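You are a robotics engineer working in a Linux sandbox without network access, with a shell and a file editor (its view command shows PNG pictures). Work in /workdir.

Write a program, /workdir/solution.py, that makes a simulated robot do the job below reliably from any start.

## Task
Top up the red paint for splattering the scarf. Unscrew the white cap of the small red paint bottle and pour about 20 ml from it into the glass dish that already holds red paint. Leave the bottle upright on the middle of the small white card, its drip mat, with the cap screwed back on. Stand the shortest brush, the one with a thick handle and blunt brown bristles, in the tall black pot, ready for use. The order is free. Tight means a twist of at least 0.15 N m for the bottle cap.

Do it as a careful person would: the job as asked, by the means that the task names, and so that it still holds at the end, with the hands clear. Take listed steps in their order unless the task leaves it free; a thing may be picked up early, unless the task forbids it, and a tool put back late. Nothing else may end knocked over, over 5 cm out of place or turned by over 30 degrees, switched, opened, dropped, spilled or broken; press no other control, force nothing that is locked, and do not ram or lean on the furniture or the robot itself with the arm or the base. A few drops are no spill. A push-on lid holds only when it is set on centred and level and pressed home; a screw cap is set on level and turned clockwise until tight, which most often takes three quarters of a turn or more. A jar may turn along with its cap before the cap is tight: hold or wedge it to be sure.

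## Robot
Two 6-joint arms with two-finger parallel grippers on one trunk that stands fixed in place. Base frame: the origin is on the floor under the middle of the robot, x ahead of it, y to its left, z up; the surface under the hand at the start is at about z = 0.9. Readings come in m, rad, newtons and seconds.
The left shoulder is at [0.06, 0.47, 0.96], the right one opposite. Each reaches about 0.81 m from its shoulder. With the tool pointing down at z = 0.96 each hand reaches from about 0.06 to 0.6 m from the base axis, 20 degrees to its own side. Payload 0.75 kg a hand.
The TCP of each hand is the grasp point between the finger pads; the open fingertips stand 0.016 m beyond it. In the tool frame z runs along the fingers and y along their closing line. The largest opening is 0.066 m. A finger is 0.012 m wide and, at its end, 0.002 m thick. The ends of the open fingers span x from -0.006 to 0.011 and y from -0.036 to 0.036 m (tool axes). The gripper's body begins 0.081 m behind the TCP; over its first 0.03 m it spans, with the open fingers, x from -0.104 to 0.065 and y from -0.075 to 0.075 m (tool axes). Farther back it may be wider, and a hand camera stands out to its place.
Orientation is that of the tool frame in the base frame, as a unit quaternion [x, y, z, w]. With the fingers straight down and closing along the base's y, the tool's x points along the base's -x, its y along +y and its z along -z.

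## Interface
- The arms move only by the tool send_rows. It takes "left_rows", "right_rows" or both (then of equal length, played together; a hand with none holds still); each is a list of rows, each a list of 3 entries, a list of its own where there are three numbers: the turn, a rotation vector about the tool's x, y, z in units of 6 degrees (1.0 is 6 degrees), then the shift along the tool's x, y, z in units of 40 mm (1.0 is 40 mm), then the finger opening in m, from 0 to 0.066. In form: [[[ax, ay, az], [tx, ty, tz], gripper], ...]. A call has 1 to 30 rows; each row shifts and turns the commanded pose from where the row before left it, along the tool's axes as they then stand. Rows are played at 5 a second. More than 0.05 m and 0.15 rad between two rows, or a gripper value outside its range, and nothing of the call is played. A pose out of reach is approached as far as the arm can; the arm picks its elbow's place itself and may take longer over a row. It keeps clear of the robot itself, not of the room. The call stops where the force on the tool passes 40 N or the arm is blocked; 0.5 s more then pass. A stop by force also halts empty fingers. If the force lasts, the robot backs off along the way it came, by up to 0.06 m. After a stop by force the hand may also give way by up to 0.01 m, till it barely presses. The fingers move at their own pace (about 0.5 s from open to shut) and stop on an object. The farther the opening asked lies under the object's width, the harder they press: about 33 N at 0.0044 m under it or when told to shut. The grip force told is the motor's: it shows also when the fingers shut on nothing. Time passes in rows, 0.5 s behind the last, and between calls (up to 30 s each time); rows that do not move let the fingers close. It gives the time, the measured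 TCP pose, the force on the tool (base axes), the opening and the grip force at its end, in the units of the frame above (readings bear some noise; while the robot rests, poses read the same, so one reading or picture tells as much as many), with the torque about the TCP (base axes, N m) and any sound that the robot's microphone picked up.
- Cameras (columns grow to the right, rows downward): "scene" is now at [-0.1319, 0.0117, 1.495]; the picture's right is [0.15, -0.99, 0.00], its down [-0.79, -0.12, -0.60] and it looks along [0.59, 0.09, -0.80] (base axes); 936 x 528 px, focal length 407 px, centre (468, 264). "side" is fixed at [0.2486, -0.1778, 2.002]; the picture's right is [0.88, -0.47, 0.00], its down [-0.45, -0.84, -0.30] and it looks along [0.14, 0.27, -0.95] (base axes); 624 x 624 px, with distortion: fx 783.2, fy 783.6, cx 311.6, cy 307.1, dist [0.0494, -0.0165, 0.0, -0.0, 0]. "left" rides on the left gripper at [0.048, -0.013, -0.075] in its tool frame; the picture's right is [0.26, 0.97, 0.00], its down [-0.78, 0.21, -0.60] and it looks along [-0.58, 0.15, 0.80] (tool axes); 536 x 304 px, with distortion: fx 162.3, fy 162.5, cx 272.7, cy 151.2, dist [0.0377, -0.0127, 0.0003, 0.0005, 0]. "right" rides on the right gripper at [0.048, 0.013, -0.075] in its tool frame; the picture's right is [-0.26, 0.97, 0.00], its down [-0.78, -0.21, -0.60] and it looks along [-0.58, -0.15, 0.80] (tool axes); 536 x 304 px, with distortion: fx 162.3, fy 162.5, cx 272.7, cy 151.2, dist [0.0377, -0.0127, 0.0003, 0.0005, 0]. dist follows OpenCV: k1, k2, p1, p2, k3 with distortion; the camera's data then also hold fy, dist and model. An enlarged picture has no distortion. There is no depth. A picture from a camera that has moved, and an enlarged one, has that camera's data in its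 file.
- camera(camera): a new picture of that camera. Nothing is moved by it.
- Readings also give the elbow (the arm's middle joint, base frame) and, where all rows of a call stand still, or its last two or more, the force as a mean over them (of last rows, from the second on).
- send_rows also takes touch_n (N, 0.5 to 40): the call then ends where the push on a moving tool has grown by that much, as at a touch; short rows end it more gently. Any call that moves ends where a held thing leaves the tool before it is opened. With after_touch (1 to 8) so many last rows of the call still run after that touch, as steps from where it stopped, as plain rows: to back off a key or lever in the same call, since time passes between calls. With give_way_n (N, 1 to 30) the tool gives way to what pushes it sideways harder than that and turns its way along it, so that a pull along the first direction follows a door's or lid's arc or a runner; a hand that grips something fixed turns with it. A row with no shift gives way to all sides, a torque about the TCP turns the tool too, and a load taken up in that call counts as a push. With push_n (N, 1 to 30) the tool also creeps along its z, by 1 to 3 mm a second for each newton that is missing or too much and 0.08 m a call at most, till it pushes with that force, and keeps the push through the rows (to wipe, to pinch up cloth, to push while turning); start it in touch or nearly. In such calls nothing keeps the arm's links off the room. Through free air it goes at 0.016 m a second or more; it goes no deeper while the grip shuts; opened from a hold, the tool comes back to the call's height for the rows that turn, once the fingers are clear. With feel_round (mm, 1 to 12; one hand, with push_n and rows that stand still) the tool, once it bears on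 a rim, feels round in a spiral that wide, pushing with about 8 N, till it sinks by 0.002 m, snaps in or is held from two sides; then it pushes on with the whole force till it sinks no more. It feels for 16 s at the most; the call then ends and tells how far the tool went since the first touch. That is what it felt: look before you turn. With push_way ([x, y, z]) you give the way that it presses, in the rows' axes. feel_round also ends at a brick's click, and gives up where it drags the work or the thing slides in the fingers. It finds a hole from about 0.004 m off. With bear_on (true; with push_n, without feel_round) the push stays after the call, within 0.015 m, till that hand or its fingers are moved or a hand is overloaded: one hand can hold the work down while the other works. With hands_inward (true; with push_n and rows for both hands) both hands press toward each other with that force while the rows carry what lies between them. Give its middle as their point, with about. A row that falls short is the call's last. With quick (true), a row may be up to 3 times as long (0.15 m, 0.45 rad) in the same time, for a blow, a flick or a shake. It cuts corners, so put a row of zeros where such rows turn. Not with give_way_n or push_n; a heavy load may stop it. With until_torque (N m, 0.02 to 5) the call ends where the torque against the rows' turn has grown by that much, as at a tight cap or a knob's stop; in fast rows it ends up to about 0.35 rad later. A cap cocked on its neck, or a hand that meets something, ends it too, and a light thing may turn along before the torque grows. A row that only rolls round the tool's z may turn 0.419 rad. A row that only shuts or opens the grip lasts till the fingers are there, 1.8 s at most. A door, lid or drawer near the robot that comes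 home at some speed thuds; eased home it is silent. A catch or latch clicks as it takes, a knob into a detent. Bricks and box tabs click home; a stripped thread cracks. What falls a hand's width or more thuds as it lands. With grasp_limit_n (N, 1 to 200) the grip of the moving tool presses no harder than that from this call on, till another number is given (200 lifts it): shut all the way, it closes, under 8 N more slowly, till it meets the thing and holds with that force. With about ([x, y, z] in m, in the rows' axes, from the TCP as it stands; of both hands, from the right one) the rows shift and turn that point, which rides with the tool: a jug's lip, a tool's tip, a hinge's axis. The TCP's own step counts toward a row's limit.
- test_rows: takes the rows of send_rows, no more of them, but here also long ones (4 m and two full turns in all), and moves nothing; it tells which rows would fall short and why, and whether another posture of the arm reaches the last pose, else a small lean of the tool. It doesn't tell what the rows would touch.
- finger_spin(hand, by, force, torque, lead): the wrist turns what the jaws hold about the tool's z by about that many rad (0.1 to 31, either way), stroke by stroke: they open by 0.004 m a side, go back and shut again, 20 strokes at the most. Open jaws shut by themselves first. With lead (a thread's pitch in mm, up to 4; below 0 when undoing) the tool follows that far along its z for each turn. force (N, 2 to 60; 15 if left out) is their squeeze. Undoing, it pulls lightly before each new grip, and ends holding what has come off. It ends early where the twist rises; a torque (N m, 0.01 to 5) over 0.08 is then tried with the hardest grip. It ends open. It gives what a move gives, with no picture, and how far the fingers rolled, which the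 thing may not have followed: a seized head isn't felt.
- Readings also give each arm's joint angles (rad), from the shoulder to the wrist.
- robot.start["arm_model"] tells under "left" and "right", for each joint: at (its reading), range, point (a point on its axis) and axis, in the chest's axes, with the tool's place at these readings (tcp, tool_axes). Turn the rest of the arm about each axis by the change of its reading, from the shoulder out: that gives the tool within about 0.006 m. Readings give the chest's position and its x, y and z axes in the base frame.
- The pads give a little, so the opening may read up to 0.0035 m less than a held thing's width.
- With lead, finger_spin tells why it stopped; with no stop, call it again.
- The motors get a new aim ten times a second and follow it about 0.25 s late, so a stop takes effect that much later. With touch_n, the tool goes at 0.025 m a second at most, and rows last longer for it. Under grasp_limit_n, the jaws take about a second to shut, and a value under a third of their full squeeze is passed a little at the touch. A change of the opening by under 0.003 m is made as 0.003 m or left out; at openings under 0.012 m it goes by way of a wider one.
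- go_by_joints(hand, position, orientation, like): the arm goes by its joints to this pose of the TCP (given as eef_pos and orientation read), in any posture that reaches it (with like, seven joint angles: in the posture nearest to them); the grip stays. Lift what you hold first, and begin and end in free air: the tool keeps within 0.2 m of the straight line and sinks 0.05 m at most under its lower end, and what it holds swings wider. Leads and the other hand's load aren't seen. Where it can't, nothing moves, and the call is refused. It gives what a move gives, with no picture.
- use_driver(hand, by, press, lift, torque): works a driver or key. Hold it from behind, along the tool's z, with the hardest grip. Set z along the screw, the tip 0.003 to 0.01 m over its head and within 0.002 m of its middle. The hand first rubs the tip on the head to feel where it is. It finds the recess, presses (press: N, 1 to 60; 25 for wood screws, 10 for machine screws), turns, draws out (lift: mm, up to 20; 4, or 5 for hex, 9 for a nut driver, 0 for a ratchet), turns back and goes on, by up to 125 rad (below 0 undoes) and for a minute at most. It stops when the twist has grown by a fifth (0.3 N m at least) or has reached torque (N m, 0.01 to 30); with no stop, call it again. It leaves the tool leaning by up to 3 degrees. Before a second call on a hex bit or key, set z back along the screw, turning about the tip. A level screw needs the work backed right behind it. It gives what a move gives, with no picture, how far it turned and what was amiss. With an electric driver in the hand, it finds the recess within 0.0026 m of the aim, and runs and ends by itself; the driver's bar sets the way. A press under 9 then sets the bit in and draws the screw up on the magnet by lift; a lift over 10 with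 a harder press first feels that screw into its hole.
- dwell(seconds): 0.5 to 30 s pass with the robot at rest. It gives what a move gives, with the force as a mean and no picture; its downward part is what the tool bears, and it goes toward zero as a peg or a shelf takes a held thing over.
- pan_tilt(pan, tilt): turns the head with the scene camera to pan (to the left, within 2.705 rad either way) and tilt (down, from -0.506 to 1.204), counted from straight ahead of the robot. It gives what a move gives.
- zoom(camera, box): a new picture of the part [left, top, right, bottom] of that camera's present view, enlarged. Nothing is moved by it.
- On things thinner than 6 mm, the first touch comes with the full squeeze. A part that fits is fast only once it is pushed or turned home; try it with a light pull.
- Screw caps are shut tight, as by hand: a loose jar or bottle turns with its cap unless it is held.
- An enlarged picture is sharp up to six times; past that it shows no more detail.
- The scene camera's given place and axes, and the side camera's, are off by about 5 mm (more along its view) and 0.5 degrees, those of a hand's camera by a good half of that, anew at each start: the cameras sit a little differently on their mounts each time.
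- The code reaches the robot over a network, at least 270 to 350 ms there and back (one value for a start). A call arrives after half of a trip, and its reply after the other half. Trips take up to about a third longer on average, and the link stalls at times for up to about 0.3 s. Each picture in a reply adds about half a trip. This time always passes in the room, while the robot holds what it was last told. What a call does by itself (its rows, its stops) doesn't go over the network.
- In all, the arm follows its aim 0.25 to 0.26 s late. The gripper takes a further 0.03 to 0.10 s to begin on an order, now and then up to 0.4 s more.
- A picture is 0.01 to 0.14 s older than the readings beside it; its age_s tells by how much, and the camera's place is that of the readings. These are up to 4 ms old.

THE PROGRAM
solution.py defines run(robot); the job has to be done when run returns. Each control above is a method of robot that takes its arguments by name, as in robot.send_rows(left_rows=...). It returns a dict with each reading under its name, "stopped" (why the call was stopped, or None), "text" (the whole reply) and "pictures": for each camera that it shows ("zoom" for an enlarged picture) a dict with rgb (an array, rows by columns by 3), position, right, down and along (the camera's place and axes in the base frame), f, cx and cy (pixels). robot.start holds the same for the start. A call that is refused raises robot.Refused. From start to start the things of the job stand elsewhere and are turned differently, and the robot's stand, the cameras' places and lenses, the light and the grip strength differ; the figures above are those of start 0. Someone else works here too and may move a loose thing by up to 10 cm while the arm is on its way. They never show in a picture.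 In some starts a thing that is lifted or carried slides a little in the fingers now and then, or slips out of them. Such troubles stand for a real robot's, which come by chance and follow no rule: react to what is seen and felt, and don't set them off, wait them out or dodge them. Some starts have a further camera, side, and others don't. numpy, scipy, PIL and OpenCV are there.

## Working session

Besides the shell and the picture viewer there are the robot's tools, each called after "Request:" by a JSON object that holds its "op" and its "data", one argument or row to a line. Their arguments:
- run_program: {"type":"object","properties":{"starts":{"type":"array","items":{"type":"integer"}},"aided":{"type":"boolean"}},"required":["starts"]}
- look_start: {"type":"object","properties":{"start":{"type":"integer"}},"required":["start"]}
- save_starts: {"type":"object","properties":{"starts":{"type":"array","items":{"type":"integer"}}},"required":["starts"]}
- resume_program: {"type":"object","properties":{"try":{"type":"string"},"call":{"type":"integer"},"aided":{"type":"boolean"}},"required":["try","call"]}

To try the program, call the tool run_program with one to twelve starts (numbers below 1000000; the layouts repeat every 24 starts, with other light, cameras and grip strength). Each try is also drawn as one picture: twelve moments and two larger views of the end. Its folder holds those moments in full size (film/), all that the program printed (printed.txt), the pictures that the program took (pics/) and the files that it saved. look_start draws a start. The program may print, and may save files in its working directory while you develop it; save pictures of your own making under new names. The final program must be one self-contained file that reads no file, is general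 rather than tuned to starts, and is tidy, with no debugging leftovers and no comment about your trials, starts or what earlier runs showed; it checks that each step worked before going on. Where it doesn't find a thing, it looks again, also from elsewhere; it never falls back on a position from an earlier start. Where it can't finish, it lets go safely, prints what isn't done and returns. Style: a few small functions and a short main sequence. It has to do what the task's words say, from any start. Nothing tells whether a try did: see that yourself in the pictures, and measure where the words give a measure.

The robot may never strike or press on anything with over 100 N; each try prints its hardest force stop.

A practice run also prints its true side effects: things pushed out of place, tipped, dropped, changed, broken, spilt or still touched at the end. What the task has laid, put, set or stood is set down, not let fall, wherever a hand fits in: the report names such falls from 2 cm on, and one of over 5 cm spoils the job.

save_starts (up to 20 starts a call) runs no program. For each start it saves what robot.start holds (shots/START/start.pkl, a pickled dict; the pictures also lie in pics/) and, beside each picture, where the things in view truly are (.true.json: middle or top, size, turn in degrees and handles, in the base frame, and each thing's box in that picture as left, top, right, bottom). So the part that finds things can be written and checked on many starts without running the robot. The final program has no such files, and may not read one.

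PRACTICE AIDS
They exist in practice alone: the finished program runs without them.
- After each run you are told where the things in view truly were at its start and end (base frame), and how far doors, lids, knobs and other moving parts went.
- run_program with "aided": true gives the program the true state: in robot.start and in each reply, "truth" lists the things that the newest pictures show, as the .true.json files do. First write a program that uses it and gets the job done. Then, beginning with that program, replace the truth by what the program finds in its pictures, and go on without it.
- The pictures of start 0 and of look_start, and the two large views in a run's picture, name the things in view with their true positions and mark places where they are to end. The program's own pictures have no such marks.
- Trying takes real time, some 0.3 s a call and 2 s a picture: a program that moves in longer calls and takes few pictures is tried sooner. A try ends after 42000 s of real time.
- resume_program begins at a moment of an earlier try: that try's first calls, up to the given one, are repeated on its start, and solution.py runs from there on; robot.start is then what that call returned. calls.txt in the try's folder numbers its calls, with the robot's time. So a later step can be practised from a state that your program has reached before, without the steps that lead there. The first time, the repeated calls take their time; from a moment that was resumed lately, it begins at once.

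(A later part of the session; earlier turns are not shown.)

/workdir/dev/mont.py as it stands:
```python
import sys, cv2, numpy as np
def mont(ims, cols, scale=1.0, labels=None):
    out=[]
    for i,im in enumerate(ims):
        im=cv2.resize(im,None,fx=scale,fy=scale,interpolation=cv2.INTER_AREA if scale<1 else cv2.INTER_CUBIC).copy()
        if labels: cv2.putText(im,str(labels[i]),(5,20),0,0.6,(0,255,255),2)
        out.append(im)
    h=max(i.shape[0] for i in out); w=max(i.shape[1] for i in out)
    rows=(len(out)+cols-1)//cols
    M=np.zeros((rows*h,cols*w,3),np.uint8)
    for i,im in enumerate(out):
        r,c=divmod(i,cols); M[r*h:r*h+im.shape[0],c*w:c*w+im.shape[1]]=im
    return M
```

View /workdir/runs/003_start0/film.png

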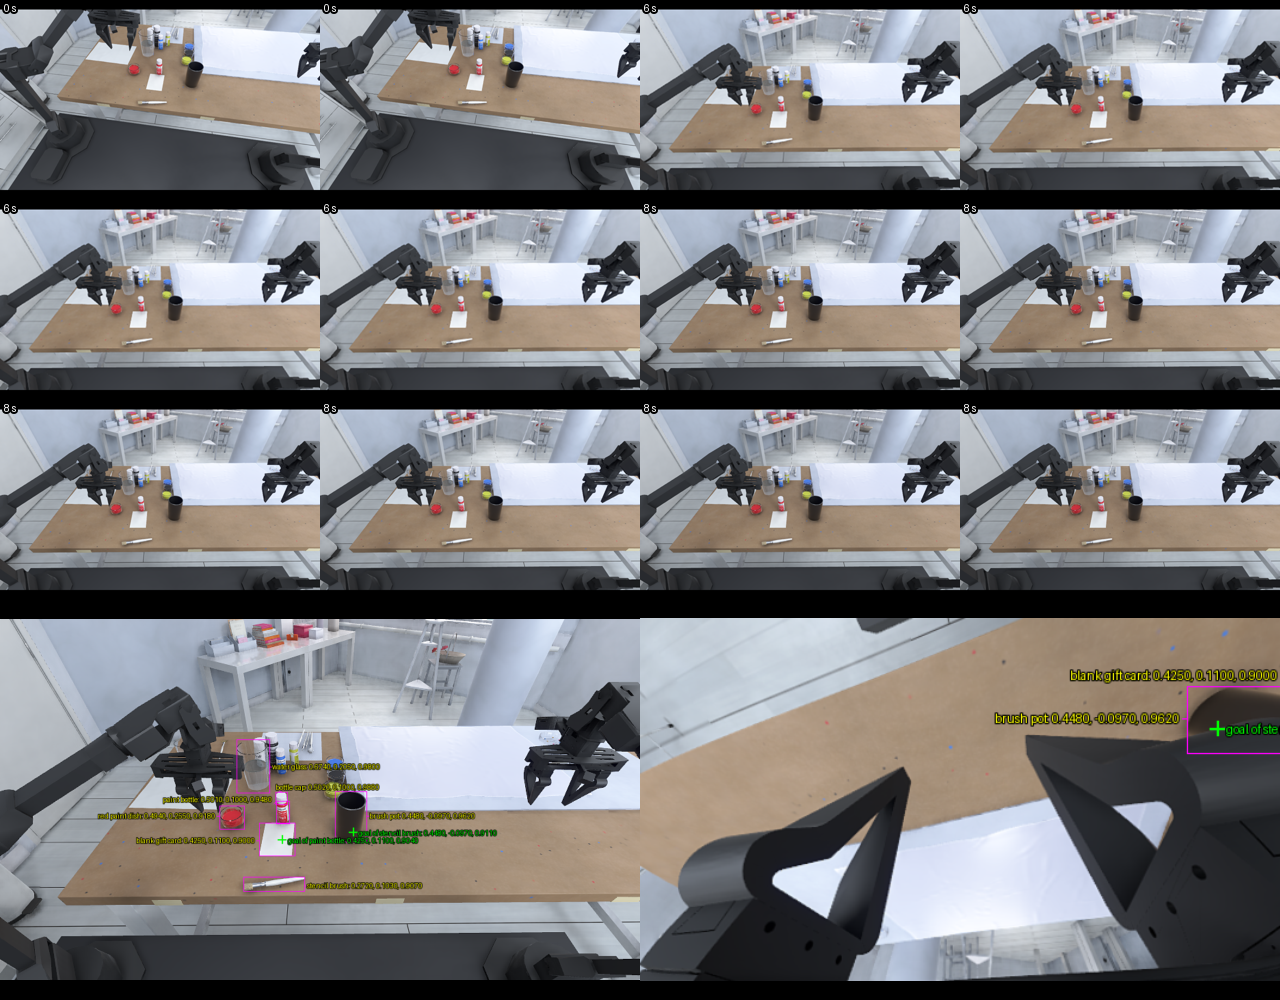

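```bash
cd /workdir; python3 -c "
import sys; sys.path.insert(0,'dev')
from mont import *
ims=[cv2.imread(f'runs/003_start0/pics/00{i}_zoom.png') for i in (1,2,3,4)]
cv2.imwrite('dev/m.png',mont(ims,2,1.0))"
```

```text
(no output)
```

View /workdir/dev/m.png

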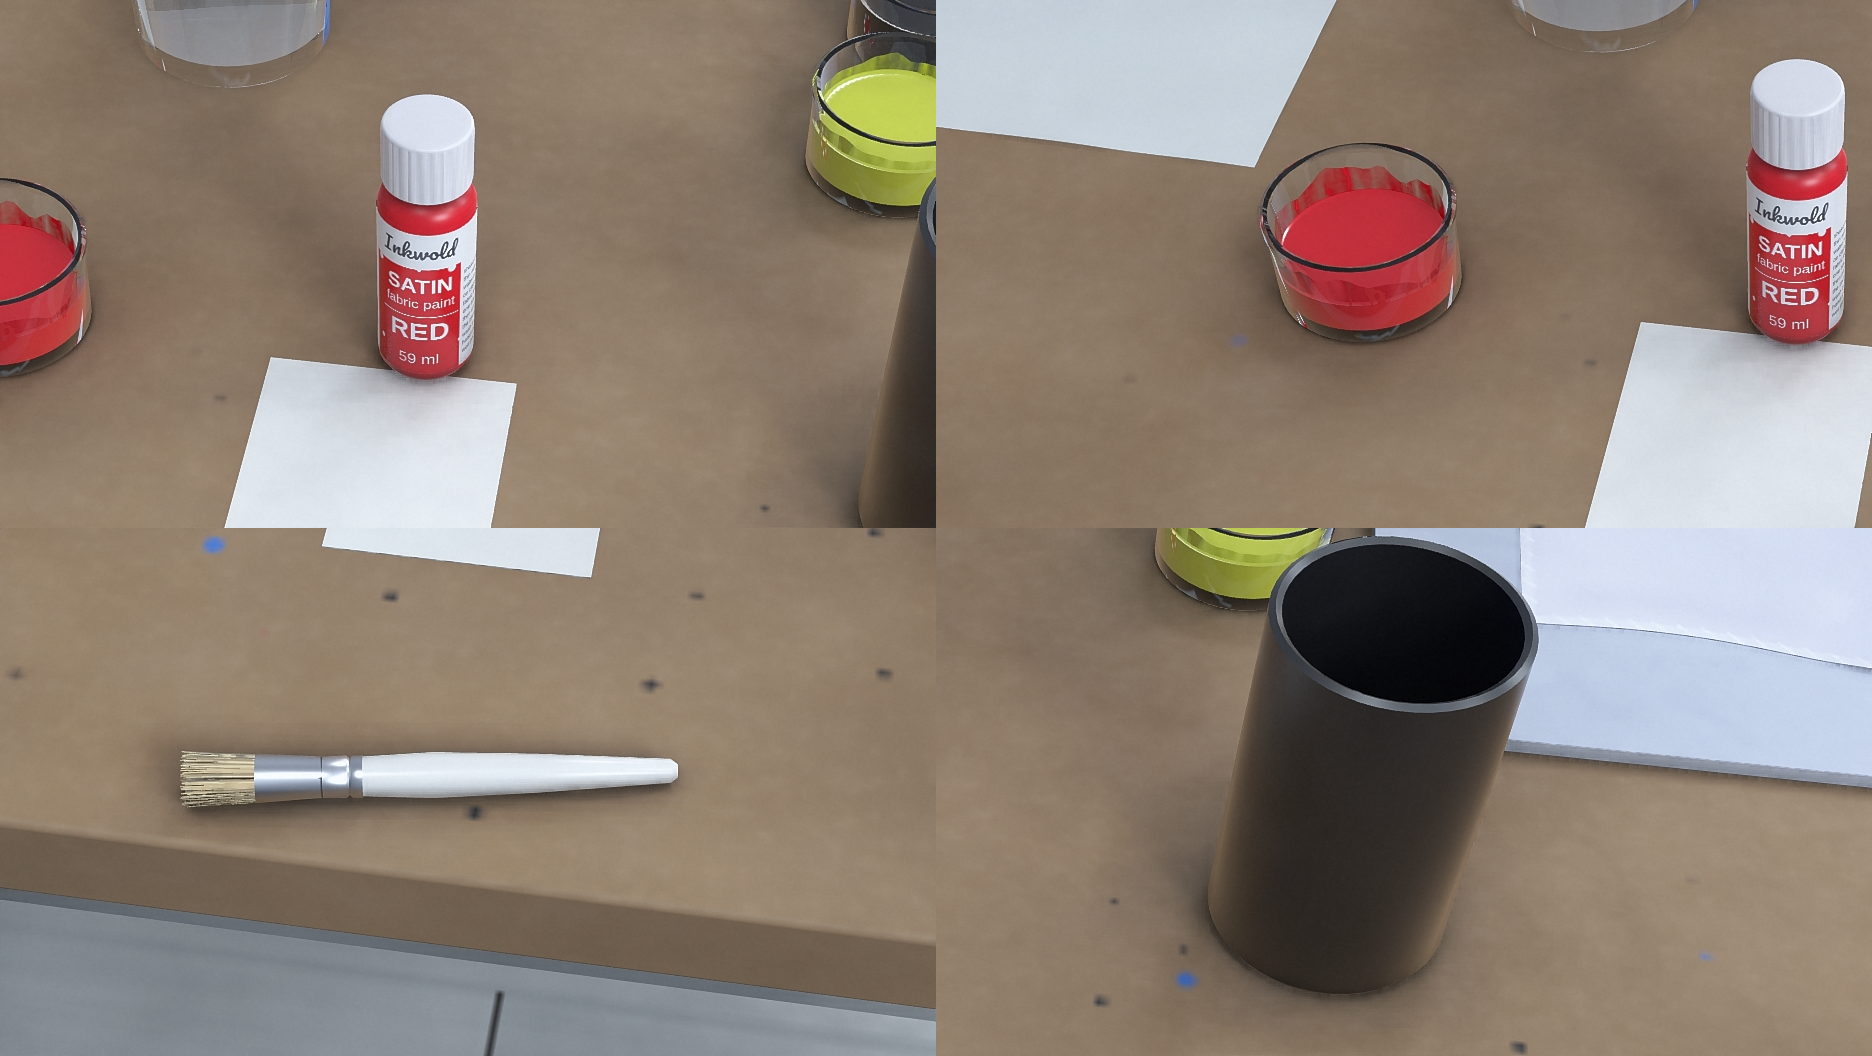

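```bash
cd /workdir; cat > dev/lib0.py <<'E'
import numpy as np, pickle, cv2
from scipy.spatial.transform import Rotation as Rot
np.set_printoptions(precision=4, suppress=True, linewidth=160)
def rx(a): c,s=np.cos(a),np.sin(a); return np.array([[1,0,0],[0,c,-s],[0,s,c]])
def ry(a): c,s=np.cos(a),np.sin(a); return np.array([[c,0,s],[0,1,0],[-s,0,c]])
def rz(a): c,s=np.cos(a),np.sin(a); return np.array([[c,-s,0],[s,c,0],[0,0,1]])
def rotvec(R): return Rot.from_matrix(R).as_rotvec()
def expm(v): return Rot.from_rotvec(v).as_matrix()
M=np.array([[0,0,1],[0,1,0],[-1,0,0.]])
SIDE={'left':-1,'right':1}
L1,L2,L3,OFF=0.3059,0.3,0.1998,0.1966
LO=np.array([-3.054,-1.815,0.035,-3.054,-1.8326,-3.054]); HI=np.array([3.054,1.2217,3.106,3.054,2.199,3.054])
def sh(h): return np.array([0.06,-0.47*SIDE[h],0.96])
def fk(h,q):
    s=SIDE[h]; R=rz(s*q[0]); e=sh(h)+R@ry(q[1]+OFF)@[0,0,L1]
    R=R@ry(q[1]+q[2]-np.pi/2); w=e+R[:,0]*L2
    R=R@rx(s*q[3])@ry(q[4])@rx(s*q[5])@M
    return w+R[:,2]*L3,R
def ik(h,p,R):
    s=SIDE[h]; w=np.array(p)-R[:,2]*L3-sh(h); d=np.linalg.norm(w)
    if d>L1+L2-1e-4: return []
    yaw=np.arctan2(w[1],w[0]); lean=np.arctan2(np.hypot(w[0],w[1]),w[2])
    a=np.arccos((L1**2+d*d-L2**2)/(2*L1*d)); b=np.arccos((L2**2+d*d-L1**2)/(2*L2*d))
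    q1=lean-a-OFF; q2=lean+b-q1
    W=(rz(yaw)@ry(q1+q2-np.pi/2)).T@R@M.T
    out=[]
    for f in (1,-1):
        q4=f*np.arccos(np.clip(W[0,0],-1,1)); q3=np.arctan2(f*W[1,0],-f*W[2,0]); q5=np.arctan2(f*W[0,1],f*W[0,2])
        q=np.array([s*yaw,q1,q2,s*q3,q4,s*q5])
        if (q>LO).all() and (q<HI).all(): out.append(q)
    return out
def tool(az,pitch,roll=0): return rz(az)@ry(pitch)@rx(roll)@M
def pose(r,h): return np.array(r[h+'_eef_pos']),Rot.from_quat(r[h+'_orientation']).as_matrix()
def joints(r,h): return np.delete(r[h+'_joint angles'],2)
def rows_to(p0,R0,p1,R1,g,step=0.03,turn=0.1):
    v=rotvec(R0.T@R1); n=int(max(1,np.ceil(np.linalg.norm(p1-p0)/step),np.ceil(np.linalg.norm(v)/turn)))
    rows=[];R=R0
    for i in range(n):
        rows.append([(v/n/np.radians(6)).tolist(),(R.T@(p1-p0)/n/0.04).tolist(),g]); R=R@expm(v/n)
    return rows
def px(p, X):
    d = np.array(X) - p['position']; z = d @ p['along']
    return np.stack([p['cx'] + p['f'] * (d @ p['right']) / z, p['cy'] + p['f'] * (d @ p['down']) / z],-1)
E
cat > solution.py <<'E'
import sys; sys.path.insert(0,'/workdir/dev')
from lib0 import *
def show(tag,r,h='left'):
    p,R=pose(r,h); print(tag,r['time_s'],p,np.degrees(rotvec(R@tool(0,np.pi/2).T)),joints(r,h),r[h+'_ft_force'],r['stopped'])
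def run(robot):
    r=robot.start; h='left'
    p,R=pose(r,h); print(fk(h,joints(r,h))[0]-p, ik(h,p,R))
    show('start',r)
    Z=[[0,0,0],[0,0,0],0.066]
    r=robot.send_rows(left_rows=[[[0,0,0],[0,0,0.5],0.066]]*3); show('down60',r)
    for i in range(4):
        r=robot.send_rows(left_rows=[Z]); show('zero',r)
    for i in range(8):
        r=robot.send_rows(left_rows=[[[0,0,0],[0,0,-0.05],0.066]]); show('up2',r)
    for i in range(8):
        r=robot.send_rows(left_rows=[[[0,0,0],[0,0.05,0],0.066]]); show('y2',r)
    for i in range(8):
        r=robot.send_rows(left_rows=[[[0,0,0],[0,-0.05,0],0.066]]); show('y-2',r)
    r=robot.send_rows(left_rows=[[[0,0,1],[0,0,0],0.066]]*10); show('roll60',r)
    r=robot.send_rows(left_rows=[[[0,0,1.4],[0,1,0],0.066]]); show('roll8.4 y40',r)
    r=robot.dwell(seconds=2); show('dwell',r)
    r=robot.send_rows(left_rows=[[[0,0,-1.4],[0,0,0],0.066],[[0,0,0],[0,-1,0],0.066]]); show('back',r)
    r=robot.dwell(seconds=2); show('dwell',r)
    r=robot.send_rows(left_rows=[[[0,0,-1],[0,0,0],0.066]]*10); show('roll-60',r)
    for az,pit in [(-0.9,0.6),(-0.5,0.9),(0,np.pi/2)]:
        R=tool(az,pit); p=np.array([0.38,0.15,1.08]); q=ik(h,p,R)[0]
        r=robot.go_by_joints(hand=h,position=p.tolist(),orientation=Rot.from_matrix(R).as_quat().tolist(),like=np.insert(q,2,0).tolist()); show('joints',r)
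        print('   want',q, np.degrees(rotvec(pose(r,h)[1]@R.T)))
        for i in range(2):
            r=robot.send_rows(left_rows=[Z]); show('zero',r)
    print(r['text'])
E
```

```text
(no output)
```

Request:
{"op": "run_program", "data": {
  "starts": [0],
  "aided": true
}}

```text
start 0: the program ran to its end; ended at 58 s after 44 calls; force stops 0; side effects: none; picture: runs/004_start0/film.png
truly, at the start (base frame, m): paint bottle middle [0.501, 0.1, 0.948], turned -90.0 degrees; red paint dish middle [0.494, 0.255, 0.918], turned 154.0 degrees; blank gift card middle [0.425, 0.11, 0.9], turned 0.0 degrees; stencil brush middle [0.272, 0.103, 0.907], turned 101.0 degrees; brush pot middle [0.448, -0.097, 0.962], turned -63.0 degrees; bottle cap middle [0.502, 0.1, 0.988], turned -90.0 degrees
truly, at the end (base frame, m): paint bottle middle [0.501, 0.1, 0.948], turned -90.0 degrees; red paint dish middle [0.494, 0.255, 0.918], turned 154.0 degrees; blank gift card middle [0.425, 0.11, 0.9], turned 0.0 degrees; stencil brush middle [0.272, 0.103, 0.907], turned 101.0 degrees; brush pot middle [0.448, -0.097, 0.962], turned -63.0 degrees; bottle cap middle [0.502, 0.1, 0.988], turned -90.0 degrees; water glass middle [0.674, 0.205, 0.98], turned -90.0 degrees; yellow paint dish middle [0.631, -0.062, 0.918], turned 70.0 degrees; bottle cap middle [0.756, 0.197, 1.026], turned -120.0 degrees; bottle cap middle [0.762, 0.129, 0.988], turned -70.0 degrees; medium bottle middle [0.756, 0.197, 0.968], turned -120.0 degrees; paint bottle middle [0.762, 0.129, 0.947], turned -70.0 degrees; bottle cap middle [0.8, 0.162, 1.026], turned -82.0 degrees; black paint dish middle [0.712, -0.075, 0.918], turned 30.0 degrees; paint bottle middle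 [0.8, 0.162, 0.968], turned -82.0 degrees; bottle cap middle [0.812, 0.084, 0.988], turned -15.0 degrees
 -60.2537] [ 0.852  0.052  1.159 -0.002  1.958 -0.201] [9.5, -8.3, 7.7] None
roll-60 45.0 [0.2903 0.2061 1.1627] [ 1.2604  0.9167 -0.2292] [ 0.855  0.051  1.159 -0.002  1.958  0.848] [4.5, -4.5, 0.8] None
joints 47.8 [0.3808 0.1468 1.0663] [-24.7878 -49.4528 -47.6121] [ 0.723 -0.171  2.014  0.401  0.403 -0.475] [10.6, -10.7, 3.0] None
   want [ 0.7202 -0.2019  2.0188  0.3993  0.3895 -0.4745] [ 1.1737  1.8084 -0.3185]
zero 48.8 [0.3808 0.1471 1.0662] [-24.7878 -49.4528 -47.6121] [ 0.721 -0.171  2.016  0.401  0.401 -0.475] [8.9, -10.3, 3.3] None
zero 49.8 [0.3807 0.1472 1.0661] [-24.7878 -49.4528 -47.6121] [ 0.721 -0.171  2.016  0.401  0.401 -0.475] [9.0, -10.1, 2.6] None
joints 51.7 [0.3785 0.1521 1.0729] [ -9.1959 -36.6655 -27.8234] [ 0.887 -0.073  1.751 -0.305  0.873  0.506] [-7.1, 11.7, -7.4] None
   want [ 0.8899 -0.0772  1.7388 -0.3138  0.8715  0.5174] [ 0.6783  0.7916 -0.1426]
zero 52.8 [0.3787 0.152  1.0732] [ -9.077  -36.6616 -27.9382] [ 0.888 -0.073  1.749 -0.307  0.876  0.508] [-6.4, 10.2, -5.8] None
zero 53.8 [0.3788 0.1519 1.0735] [ -9.077  -36.6616 -27.9382] [ 0.888 -0.073  1.747 -0.307  0.876  0.508] [-6.7, 9.5, -6.2] None
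joints 55.9 [0.3785 0.15   1.0733] [ 0.5729  0.5729 -0.2292] [0.789 0.351 1.045 0.    1.759 0.784] [-15.5, 14.1, -11.2] None
   want [ 0.7854  0.347   1.0293 -0.      1.7653  0.7854] [ 0.5729  0.5729 -0.2292]
zero 56.9 [0.3785 0.1498 1.074 ] [ 0.5729  0.6875 -0.2292] [0.787 0.353 1.042 0.002 1.763 0.784] [-14.1, 13.6, -10.8] None
zero 58.0 [0.3786 0.1498 1.0742] [ 0.5729  0.5729 -0.2292] [0.787 0.353 1.042 0.002 1.763 0.784] [-12.6, 11.6, -10.1] None
time_s: 58.0
left_eef_pos: [0.3786, 0.1498, 1.0742]
left_orientation: [0.002, 1.0, 0.005, -0.005]
left_ft_force: [-12.6, 11.6, -10.1]
left_mean force: [-13.52, 13.01, -9.6]
left_moment: [-0.12, -0.24, 0.03]
left_opening: 0.0659
left_grip_force: 0.0
left_joint angles: [0.787, 0.353, 0.0, 1.042, 0.002, 1.763, 0.784]
left_elbow: [0.173, 0.3571, 1.221]
right_eef_pos: [0.3002, -0.4703, 1.1584]
right_orientation: [-0.001, 1.0, 0.0, -0.004]
right_ft_force: [0.4, 0.3, 0.0]
right_mean force: [-0.12, -0.09, -0.38]
right_moment: [0.0, -0.02, -0.02]
right_opening: 0.0659
right_grip_force: 0.0
right_joint angles: [-0.002, -0.335, 0.0, 1.583, 0.0, 1.902, -0.003]
right_elbow: [0.0179, -0.4699, 1.2631]
left joints allow a turn about the tool's z of: [3.84, -2.269]
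chest position: [0.0, 0.0002, 0.9602]
chest axes: [[1.0, 0.0, 0.0], [0.0, 1.0, 0.0], [0.0, 0.0, 1.0]]
head pan, tilt: [0.155, 0.93]
```

```bash
cd /workdir; cat $(ls -d runs/* | tail -1)/printed.txt | head -56
```

```text
[-0.     -0.0001 -0.0006] [array([ 0.8571,  0.13  ,  0.8681, -0.0008,  2.1534,  0.8567])]
start 0.0 [0.2881 0.2068 1.2125] [0.4584 0.3438 0.    ] [0.857 0.131 0.869 0.    2.154 0.855] [-0.4, 0.5, -0.1] None
down60 1.4 [0.2902 0.205  1.1486] [1.0313 1.0313 0.    ] [0.855 0.035 1.229 0.002 1.902 0.855] [11.8, -13.9, 11.5] None
zero 2.5 [0.29   0.2051 1.1478] [1.0313 0.9167 0.    ] [0.855 0.033 1.236 0.002 1.899 0.855] [9.0, -11.4, 11.5] None
zero 3.5 [0.2899 0.2052 1.1478] [1.0313 1.0313 0.    ] [0.855 0.031 1.236 0.002 1.899 0.855] [11.1, -11.9, 9.9] None
zero 4.5 [0.2898 0.2052 1.1478] [1.0313 1.0313 0.    ] [0.855 0.031 1.236 0.002 1.899 0.855] [9.3, -11.8, 8.4] None
zero 5.6 [0.2898 0.2053 1.1477] [1.0313 1.0313 0.    ] [0.855 0.031 1.237 0.002 1.897 0.855] [9.4, -10.3, 8.3] None
up2 6.6 [0.2897 0.2054 1.1478] [1.0313 0.9167 0.    ] [0.855 0.031 1.237 0.002 1.897 0.855] [1.8, -2.9, -3.1] None
up2 7.7 [0.2891 0.2062 1.1492] [1.1458 1.0313 0.    ] [0.855 0.031 1.232 0.002 1.906 0.855] [-2.9, 2.5, -9.6] None
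up2 8.7 [0.2885 0.2066 1.1517] [1.0313 1.0313 0.    ] [0.855 0.03  1.223 0.002 1.913 0.855] [-3.1, 3.8, -10.3] None
up2 9.7 [0.2882 0.2073 1.1547] [1.0313 0.9167 0.    ] [0.855 0.03  1.213 0.002 1.922 0.855] [-4.3, 4.0, -11.4] None
up2 10.8 [0.2881 0.2071 1.1577] [0.6875 0.6875 0.    ] [0.855 0.03  1.204 0.002 1.927 0.855] [-5.2, 7.4, -10.6] None
up2 11.9 [0.2878 0.2077 1.1609] [0.5729 0.5729 0.    ] [0.855 0.03  1.192 0.002 1.936 0.855] [-6.5, 8.5, -11.3] None
up2 12.9 [0.2875 0.208  1.1643] [0.4584 0.4584 0.    ] [0.855 0.03  1.18  0.002 1.943 0.855] [-6.9, 9.2, -12.2] None
up2 14.0 [0.2868 0.2086 1.1669] [0.4584 0.3438 0.    ] [0.855 0.03  1.171 0.002 1.951 0.855] [-8.0, 9.3, -13.0] None
y2 15.0 [0.2867 0.2087 1.1672] [0.4584 0.3438 0.    ] [0.855 0.03  1.169 0.002 1.953 0.855] [-6.0, 5.0, -8.7] None
y2 16.1 [0.2876 0.2094 1.1674] [0.4584 0.3438 0.    ] [0.852 0.03  1.169 0.002 1.953 0.852] [1.1, -3.0, 1.7] None
y2 17.1 [0.2887 0.2108 1.1666] [0.4584 0.4584 0.    ] [0.846 0.03  1.173 0.002 1.953 0.846] [7.0, -9.5, 10.5] None
y2 18.2 [0.2896 0.2118 1.1661] [0.5729 0.5729 0.    ] [0.843 0.03  1.175 0.002 1.953 0.843] [7.3, -9.3, 9.2] None
y2 19.2 [0.2902 0.2131 1.1645] [0.8021 0.8021 0.    ] [0.84  0.03  1.18  0.002 1.953 0.84 ] [10.1, -11.4, 11.0] None
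y2 20.3 [0.2893 0.2157 1.1645] [0.9167 0.9167 0.    ] [0.836 0.021 1.189 0.002 1.953 0.836] [10.5, -12.8, 11.0] None
y2 21.4 [0.2894 0.2178 1.1646] [0.9167 0.9167 0.    ] [0.833 0.017 1.196 0.002 1.953 0.831] [10.7, -13.7, 11.7] None
y2 22.5 [0.2891 0.2198 1.1646] [0.9167 1.0313 0.    ] [0.829 0.012 1.201 0.002 1.953 0.827] [9.8, -13.4, 12.3] None
y-2 23.6 [0.2893 0.2196 1.1645] [0.9167 0.9167 0.    ] [0.829 0.01  1.203 0.002 1.95  0.827] [10.5, -11.9, 12.6] None
y-2 24.6 [0.289  0.2194 1.1645] [0.9167 0.9167 0.    ] [0.829 0.01  1.203 0.002 1.95  0.829] [0.9, 0.6, -4.8] None
y-2 25.7 [0.2881 0.2182 1.1655] [0.6875 0.6875 0.    ] [0.834 0.01  1.199 0.002 1.95  0.834] [-5.3, 6.1, -12.3] None
y-2 26.8 [0.2876 0.217  1.1679] [0.3438 0.4584 0.    ] [0.838 0.01  1.19  0.002 1.951 0.838] [-6.9, 8.6, -12.2] None
y-2 27.9 [0.2874 0.2161 1.1694] [0.2292 0.3438 0.    ] [0.84  0.01  1.185 0.002 1.951 0.84 ] [-7.7, 11.5, -13.4] None
y-2 28.9 [0.2869 0.2145 1.1693] [0.2292 0.3438 0.    ] [0.843 0.014 1.182 0.002 1.951 0.845] [-8.8, 11.0, -14.4] None
y-2 30.0 [0.2865 0.2125 1.169 ] [0.2292 0.3438 0.1146] [0.848 0.017 1.178 0.002 1.951 0.848] [-8.2, 11.0, -13.1] None
y-2 31.0 [0.2862 0.2107 1.1688] [0.2292 0.3438 0.    ] [0.852 0.023 1.175 0.002 1.951 0.853] [-8.2, 12.1, -13.0] None
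roll60 34.0 [0.2868 0.2095 1.1698] [  0.4796   0.3597 -59.5887] [ 0.857  0.03   1.161 -0.005  1.96  -0.185] [-9.4, 12.3, -14.9] None
roll8.4 y40 35.3 [0.3203 0.2294 1.1684] [  0.1217   0.4868 -68.3969] [ 0.747  0.061  1.127  0.     1.962 -0.449] [-11.5, 9.7, -14.7] None
dwell 38.1 [0.3211 0.2291 1.1689] [  0.1217   0.3651 -68.397 ] [ 0.745  0.063  1.121  0.     1.963 -0.449] [-10.0, 7.9, -11.7] None
back 39.3 [0.2927 0.2073 1.1621] [  0.5998   1.4395 -60.0971] [ 0.846  0.054  1.155 -0.002  1.958 -0.204] [12.5, -13.1, 13.3] None
dwell 42.1 [0.2913 0.2067 1.1625] [  0.6001   1.4403 -60.2537] [ 0.852  0.052  1.159 -0.002  1.958 -0.201] [9.5, -8.3, 7.7] None
roll-60 45.0 [0.2903 0.2061 1.1627] [ 1.2604  0.9167 -0.2292] [ 0.855  0.051  1.159 -0.002  1.958  0.848] [4.5, -4.5, 0.8] None
joints 47.8 [0.3808 0.1468 1.0663] [-24.7878 -49.4528 -47.6121] [ 0.723 -0.171  2.014  0.401  0.403 -0.475] [10.6, -10.7, 3.0] None
   want [ 0.7202 -0.2019  2.0188  0.3993  0.3895 -0.4745] [ 1.1737  1.8084 -0.3185]
zero 48.8 [0.3808 0.1471 1.0662] [-24.7878 -49.4528 -47.6121] [ 0.721 -0.171  2.016  0.401  0.401 -0.475] [8.9, -10.3, 3.3] None
zero 49.8 [0.3807 0.1472 1.0661] [-24.7878 -49.4528 -47.6121] [ 0.721 -0.171  2.016  0.401  0.401 -0.475] [9.0, -10.1, 2.6] None
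joints 51.7 [0.3785 0.1521 1.0729] [ -9.1959 -36.6655 -27.8234] [ 0.887 -0.073  1.751 -0.305  0.873  0.506] [-7.1, 11.7, -7.4] None
   want [ 0.8899 -0.0772  1.7388 -0.3138  0.8715  0.5174] [ 0.6783  0.7916 -0.1426]
zero 52.8 [0.3787 0.152  1.0732] [ -9.077  -36.6616 -27.9382] [ 0.888 -0.073  1.749 -0.307  0.876  0.508] [-6.4, 10.2, -5.8] None
zero 53.8 [0.3788 0.1519 1.0735] [ -9.077  -36.6616 -27.9382] [ 0.888 -0.073  1.747 -0.307  0.876  0.508] [-6.7, 9.5, -6.2] None
joints 55.9 [0.3785 0.15   1.0733] [ 0.5729  0.5729 -0.2292] [0.789 0.351 1.045 0.    1.759 0.784] [-15.5, 14.1, -11.2] None
   want [ 0.7854  0.347   1.0293 -0.      1.7653  0.7854] [ 0.5729  0.5729 -0.2292]
zero 56.9 [0.3785 0.1498 1.074 ] [ 0.5729  0.6875 -0.2292] [0.787 0.353 1.042 0.002 1.763 0.784] [-14.1, 13.6, -10.8] None
zero 58.0 [0.3786 0.1498 1.0742] [ 0.5729  0.5729 -0.2292] [0.787 0.353 1.042 0.002 1.763 0.784] [-12.6, 11.6, -10.1] None
time_s: 58.0
left_eef_pos: [0.3786, 0.1498, 1.0742]
left_orientation: [0.002, 1.0, 0.005, -0.005]
left_ft_force: [-12.6, 11.6, -10.1]
left_mean force: [-13.52, 13.01, -9.6]
left_moment: [-0.12, -0.24, 0.03]
left_opening: 0.0659
```

```bash
cd /workdir; cat >> dev/lib0.py <<'E'
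def goj(robot,h,p,R,flip=None):
    qs=ik(h,p,R)
    if not qs: return None
    q=min(qs,key=lambda q:abs(q[3]))
    try: return robot.go_by_joints(hand=h,position=list(map(float,p)),orientation=Rot.from_matrix(R).as_quat().tolist(),like=np.insert(q,2,0).tolist())
    except robot.Refused as e: print('refused',e); return None
def truth(r): 
    T={}
    for t in r['truth']: T.setdefault(t['name'],t)
    return T
E
cat > solution.py <<'E'
import sys; sys.path.insert(0,'/workdir/dev')
from lib0 import *
def run(robot):
    r=robot.start; T=truth(r); c=np.array(T['blank gift card']['centre'])
    log=[]
    for h in ('left','right'):
        goj(robot,h,np.array([0.3,-0.42*SIDE[h],1.16]),tool(0,np.pi/2))
    for h in ('left','right'):
        s=SIDE[h]; d=c-sh(h); az=np.arctan2(d[1],d[0])
        for back,z,pit,daz,roll in [(0.12,1.08,90,0,0),(0.12,1.15,90,0,0),(0.12,1.08,90,0,0),(0.12,1.08,90,0,40),(0.12,1.08,90,0,-40),(0.12,1.08,90,0,0),(0.2,1.08,90,0,0),(0.08,1.06,70,0,0),(0.1,1.08,60,0,90),(0.1,1.08,60,0,-90),(0.12,1.1,45,20,150),(0.12,1.1,45,-20,-150),(0.12,1.08,90,0,0)]:
            p=c-back*np.array([np.cos(az),np.sin(az),0]); p[2]=z
            r=goj(robot,h,p,tool(az+np.radians(daz),np.radians(pit),np.radians(roll)))
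            if r is None: print('no',h,back,z,pit,daz,roll); continue
            r=robot.dwell(seconds=0.5)
            pic=robot.camera(camera=h)['pictures'][h]
            log.append(dict(h=h,r={k:v for k,v in r.items() if k!='pictures'},pic=pic,c=c,want=(back,z,pit,daz,roll)))
        goj(robot,h,np.array([0.3,-0.42*SIDE[h],1.16]),tool(0,np.pi/2))
    pickle.dump(log,open('log.pkl','wb'))
E
```

```text
(no output)
```

Request:
{"op": "run_program", "data": {
  "starts": [2,18],
  "aided": true
}}

```text
start 2: the program ran to its end; ended at 100 s after 76 calls; force stops 0; side effects: none; picture: runs/005_start2/film.png
truly, at the start (base frame, m): paint bottle middle [0.501, 0.0, 0.948], turned -90.0 degrees; red paint dish middle [0.442, 0.129, 0.918], turned -6.0 degrees; blank gift card middle [0.425, 0.01, 0.9], turned 0.0 degrees; stencil brush middle [0.307, 0.02, 0.907], turned -57.0 degrees; brush pot middle [0.452, -0.152, 0.962], turned -10.0 degrees
truly, at the end (base frame, m): paint bottle middle [0.501, 0.0, 0.948], turned -90.0 degrees; red paint dish middle [0.442, 0.129, 0.918], turned -6.0 degrees; blank gift card middle [0.425, 0.01, 0.9], turned 0.0 degrees; stencil brush middle [0.307, 0.02, 0.907], turned -57.0 degrees; brush pot middle [0.452, -0.152, 0.962], turned -10.0 degrees; test sheet middle [0.66, 0.36, 0.9], its own corners [[0.56, 0.512, 0.9], [0.55, 0.215, 0.9], [0.76, 0.208, 0.9], [0.77, 0.505, 0.902]], 100% lying open
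no left 0.12 1.15 90 0 0
no right 0.12 1.15 90 0 0

start 18: the program ran to its end; ended at 109 s after 76 calls; force stops 0; side effects: none; picture: runs/005_start18/film.png
truly, at the start (base frame, m): paint bottle middle [0.501, 0.0, 0.948], turned -90.0 degrees; red paint dish middle [0.392, 0.15, 0.918], turned 113.0 degrees; blank gift card middle [0.425, 0.01, 0.9], turned 0.0 degrees; stencil brush middle [0.306, -0.052, 0.907], turned 90.0 degrees; brush pot middle [0.478, -0.153, 0.962], turned 17.0 degrees
truly, at the end (base frame, m): paint bottle middle [0.501, 0.0, 0.948], turned -90.0 degrees; red paint dish middle [0.392, 0.15, 0.918], turned 113.0 degrees; blank gift card middle [0.425, 0.01, 0.9], turned 0.0 degrees; stencil brush middle [0.306, -0.052, 0.907], turned 90.0 degrees; brush pot middle [0.478, -0.153, 0.962], turned 17.0 degrees; test sheet middle [0.66, 0.36, 0.9], its own corners [[0.56, 0.512, 0.9], [0.55, 0.215, 0.9], [0.76, 0.208, 0.9], [0.77, 0.505, 0.902]], 100% lying open
no left 0.12 1.15 90 0 0
no right 0.12 1.15 90 0 0
```

```bash
cd /workdir; ls runs; cat runs/005*/printed.txt;  python3 -c "
import sys; sys.path.insert(0,'dev')
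from mont import *
import pickle,glob
L=pickle.load(open(glob.glob('runs/005*/log.pkl')[0],'rb'))
cv2.imwrite('dev/m.png',mont([l['pic']['rgb'][...,::-1] for l in L],5,0.7,[str(l['want']) for l in L]))"
```

```text
003_start0
004_start0
005_start18
005_start2
no left 0.12 1.15 90 0 0
no right 0.12 1.15 90 0 0
no left 0.12 1.15 90 0 0
no right 0.12 1.15 90 0 0
```

View /workdir/dev/m.png

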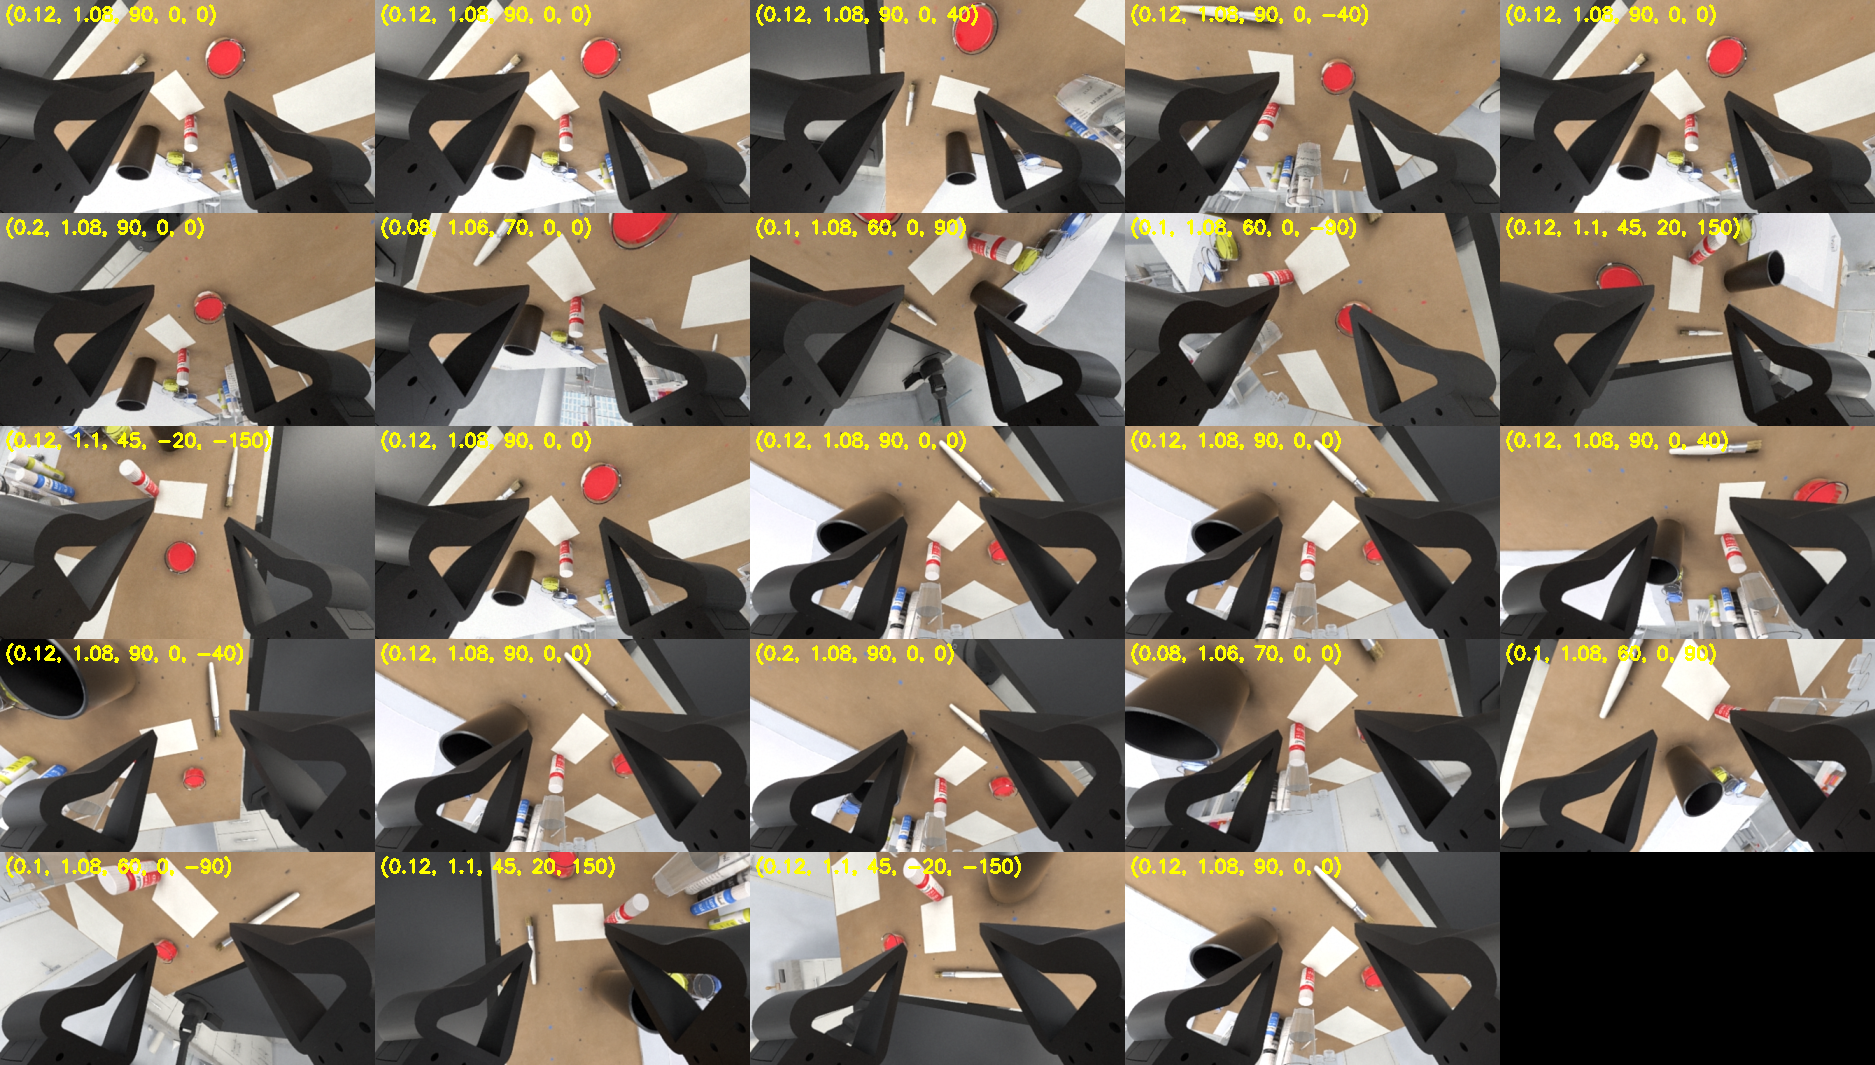

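```bash
cd /workdir; cat > dev/efit.py <<'E'
from lib0 import *
from scipy.optimize import least_squares
def undist(p,k=2):
    K=np.array([[p['f'],0,p['cx']],[0,p.get('fy',p['f']),p['cy']],[0,0,1]])
    K2=np.array([[p['f']*k,0,p['cx']*k],[0,p['f']*k,p['cy']*k],[0,0,1]])
    h,w=p['rgb'].shape[:2]
    K1=K.copy(); K1[:2,2]-=0.5; K3=K2.copy(); K3[:2,2]-=0.5
    m=cv2.initUndistortRectifyMap(K1,np.array(p.get('dist',np.zeros(5))),None,K3,(w*k,h*k),cv2.CV_32FC1)
    q=dict(p); q.update(rgb=cv2.remap(p['rgb'],*m,cv2.INTER_CUBIC),f=p['f']*k,cx=p['cx']*k,cy=p['cy']*k); return q
def camR(p): 
    R=np.stack([p['right'],p['down'],p['along']],1); u,_,v=np.linalg.svd(R); return u@v
def proj(p,C,R,X):
    d=(X-C)@R; return np.stack([p['cx']-.5+p['f']*d[:,0]/d[:,2],p['cy']-.5+p['f']*d[:,1]/d[:,2]],1)
def seg(a,b,n): 
    t=np.linspace(.06,.94,n)[:,None]; a=np.array(a);b=np.array(b); return a+(b-a)*t,np.tile((b-a)/np.linalg.norm(b-a),(n,1))
def poly(P,n): return [seg(P[i],P[(i+1)%len(P)],n) for i in range(len(P))]
def circ(c,r,n):
    a=np.linspace(0,2*np.pi,n,endpoint=False); return c+r*np.stack([np.cos(a),np.sin(a),0*a],1),np.stack([-np.sin(a),np.cos(a),0*a],1)
def sil(c,r,z0,z1,C,n):
    d=C[:2]-np.array(c[:2]); L=np.linalg.norm(d); a=np.arctan2(d[1],d[0]); b=np.arccos(min(r/L,1)); out=[]
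    for s in (1,-1):
        x=c[0]+r*np.cos(a+s*b); y=c[1]+r*np.sin(a+s*b); out.append(seg([x,y,z0],[x,y,z1],n))
    return out
def fitcam(p,parts,mask=None,reach=(40,12,6,3,2),vis=None):
    C0=np.array(p['position']);R0=camR(p); im=cv2.GaussianBlur(cv2.cvtColor(p['rgb'],cv2.COLOR_RGB2LAB).astype(np.float32),(0,0),1.2)
    x=np.zeros(6)
    cam=lambda x:(C0+x[:3],expm(x[3:])@R0)
    for it,rc in enumerate(reach):
        C,R=cam(x); ps=parts(C); X=np.vstack([a for a,b in ps]); T=np.vstack([b for a,b in ps])
        ok=((X-C)@R[:,2])>0.03; X=X[ok];T=T[ok]
        u=proj(p,C,R,X); t=proj(p,C,R,X+1e-4*T)-u; t/=np.linalg.norm(t,axis=1)[:,None]; n=t[:,::-1]*[1,-1]
        h,w=im.shape[:2]
        ok=(u[:,0]>5)&(u[:,0]<w-5)&(u[:,1]>5)&(u[:,1]<h-5); X,u,n=X[ok],u[ok],n[ok]
        if it==0:
            gx=cv2.Sobel(im,-1,1,0)/8; gy=cv2.Sobel(im,-1,0,1)/8
            gx[mask]=0;gy[mask]=0
            best=(-1,)
            for roll in np.radians(np.arange(-7,8,1.)):
                c,s=np.cos(roll),np.sin(roll); Q=np.array([[c,-s],[s,c]]); ur=(u-[p['cx'],p['cy']])@Q.T+[p['cx'],p['cy']]
                D=np.stack(np.meshgrid(np.arange(-rc,rc+1,3),np.arange(-rc,rc+1,3)),-1).reshape(-1,1,2)
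                U=np.round(ur+D).astype(int); U[...,0]=U[...,0].clip(0,w-1);U[...,1]=U[...,1].clip(0,h-1)
                g=np.linalg.norm(gx[U[...,1],U[...,0]]*n[:,:1]+gy[U[...,1],U[...,0]]*n[:,1:],axis=-1).clip(0,6).sum(1)
                if g.max()>best[0]: best=(g.max(),ur+D[g.argmax()])
            x=least_squares(lambda x:np.r_[(proj(p,*cam(x),X)-best[1]).ravel()/10,x[:3]/0.002],x).x
            continue
        o=np.arange(-rc-1,rc+1.01,.5); S=(u[:,None]+o[None,:,None]*n[:,None]).astype(np.float32)
        v=cv2.remap(im,S[...,0],S[...,1],cv2.INTER_LINEAR); g=np.linalg.norm(v[:,2:]-v[:,:-2],axis=-1)
        k=g[:,1:-1].argmax(1)+1; i=np.arange(len(k)); a,b,c=g[i,k-1],g[i,k],g[i,k+1]
        d=o[1:-1][k]+.5*np.clip(.5*(a-c)/(a-2*b+c-1e-9),-.5,.5)
        ok=(b>3)&(b>=a)&(b>=c)&~mask[u[:,1].astype(int),u[:,0].astype(int)]
        tg=(u+d[:,None]*n)[ok]; Xo=X[ok];no=n[ok]
        f=lambda x:np.r_[((proj(p,*cam(x),Xo)-tg)*no).sum(1),x[:3]/0.02]
        x=least_squares(f,x,loss='cauchy',f_scale=max(.5,rc/6)).x
    res=f(x)[:-3]
    v=p['rgb'][...,::-1].copy()
    for a in proj(p,*cam(x),X): cv2.circle(v,tuple(np.round(a).astype(int)),1,(0,255,0),-1)
    return cam(x),(abs(res)<1).sum(),len(X),v
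E
cat > dev/e1.py <<'E'
from efit import *
from mont import mont
import sys
for run in sys.argv[1:]:
  L=pickle.load(open(run+'/log.pkl','rb')); vs=[]; out=[]
  s=int(run.split('start')[1])%24
  import json
  T={t['name']:t for t in json.load(open(f'shots/{s}/pics/000_scene.true.json'))['things']}
  for l in L:
    h=l['h']; p=undist(l['pic']); c=l['c']+[0,0,.001]
    card=[c+[a*.0635,b*.04445,0] for a,b in[(1,1),(1,-1),(-1,-1),(-1,1)]]
    sheet=np.array([[0.56, 0.512, 0.9], [0.55, 0.215, 0.9], [0.76, 0.208, 0.9], [0.77, 0.505, 0.902]])+c-[.425,.01,.901]
    pot=np.array(T['brush pot']['centre']); b=T['paint bottle']['centre']
    parts=lambda C: poly(card,20)+poly(sheet,20)+[circ(np.r_[pot[:2],1.025],.04,30)]+sil(pot,.04,.91,1.02,C,10)+sil(b,.017,.91,.97,C,8)
    g=cv2.cvtColor(np.median([undist(m['pic'])['rgb'] for m in L if m['h']==h],0).astype(np.uint8),cv2.COLOR_RGB2GRAY)<60
    mask=cv2.dilate(g.astype(np.uint8),np.ones((15,15)))>0
    (C,R),n,N,v=fitcam(p,parts,mask); vs.append(v)
    P,Rt=pose(l['r'],h); dR=R@camR(p).T; Pt=C+dR@(P-p['position'])
    print(h,l['want'],n,N,'q',joints(l['r'],h).round(2),'dTCP',((Pt-P)*1e3).round(1),'dR',np.degrees(rotvec(dR)).round(1),'tool',np.degrees(Rt.T@rotvec(dR)).round(1))
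    out.append((h,joints(l['r'],h),Pt-P,rotvec(dR),n))
  pickle.dump(out,open(run+'/err.pkl','wb'))
cv2.imwrite('dev/m.png',mont(vs[:12],3,.55))
E
PYTHONPATH=dev python3 dev/e1.py runs/005_start2 runs/005_start18
```

```text
Traceback (most recent call last):
  File "/workdir/dev/e1.py", line 1, in <module>
    from efit import *
  File "/workdir/dev/efit.py", line 1, in <module>
    from lib0 import *
  File "/workdir/dev/lib0.py", line 1, in <module>
    import numpy as np, pickle, cv2
ModuleNotFoundError: No module named 'cv2'
```

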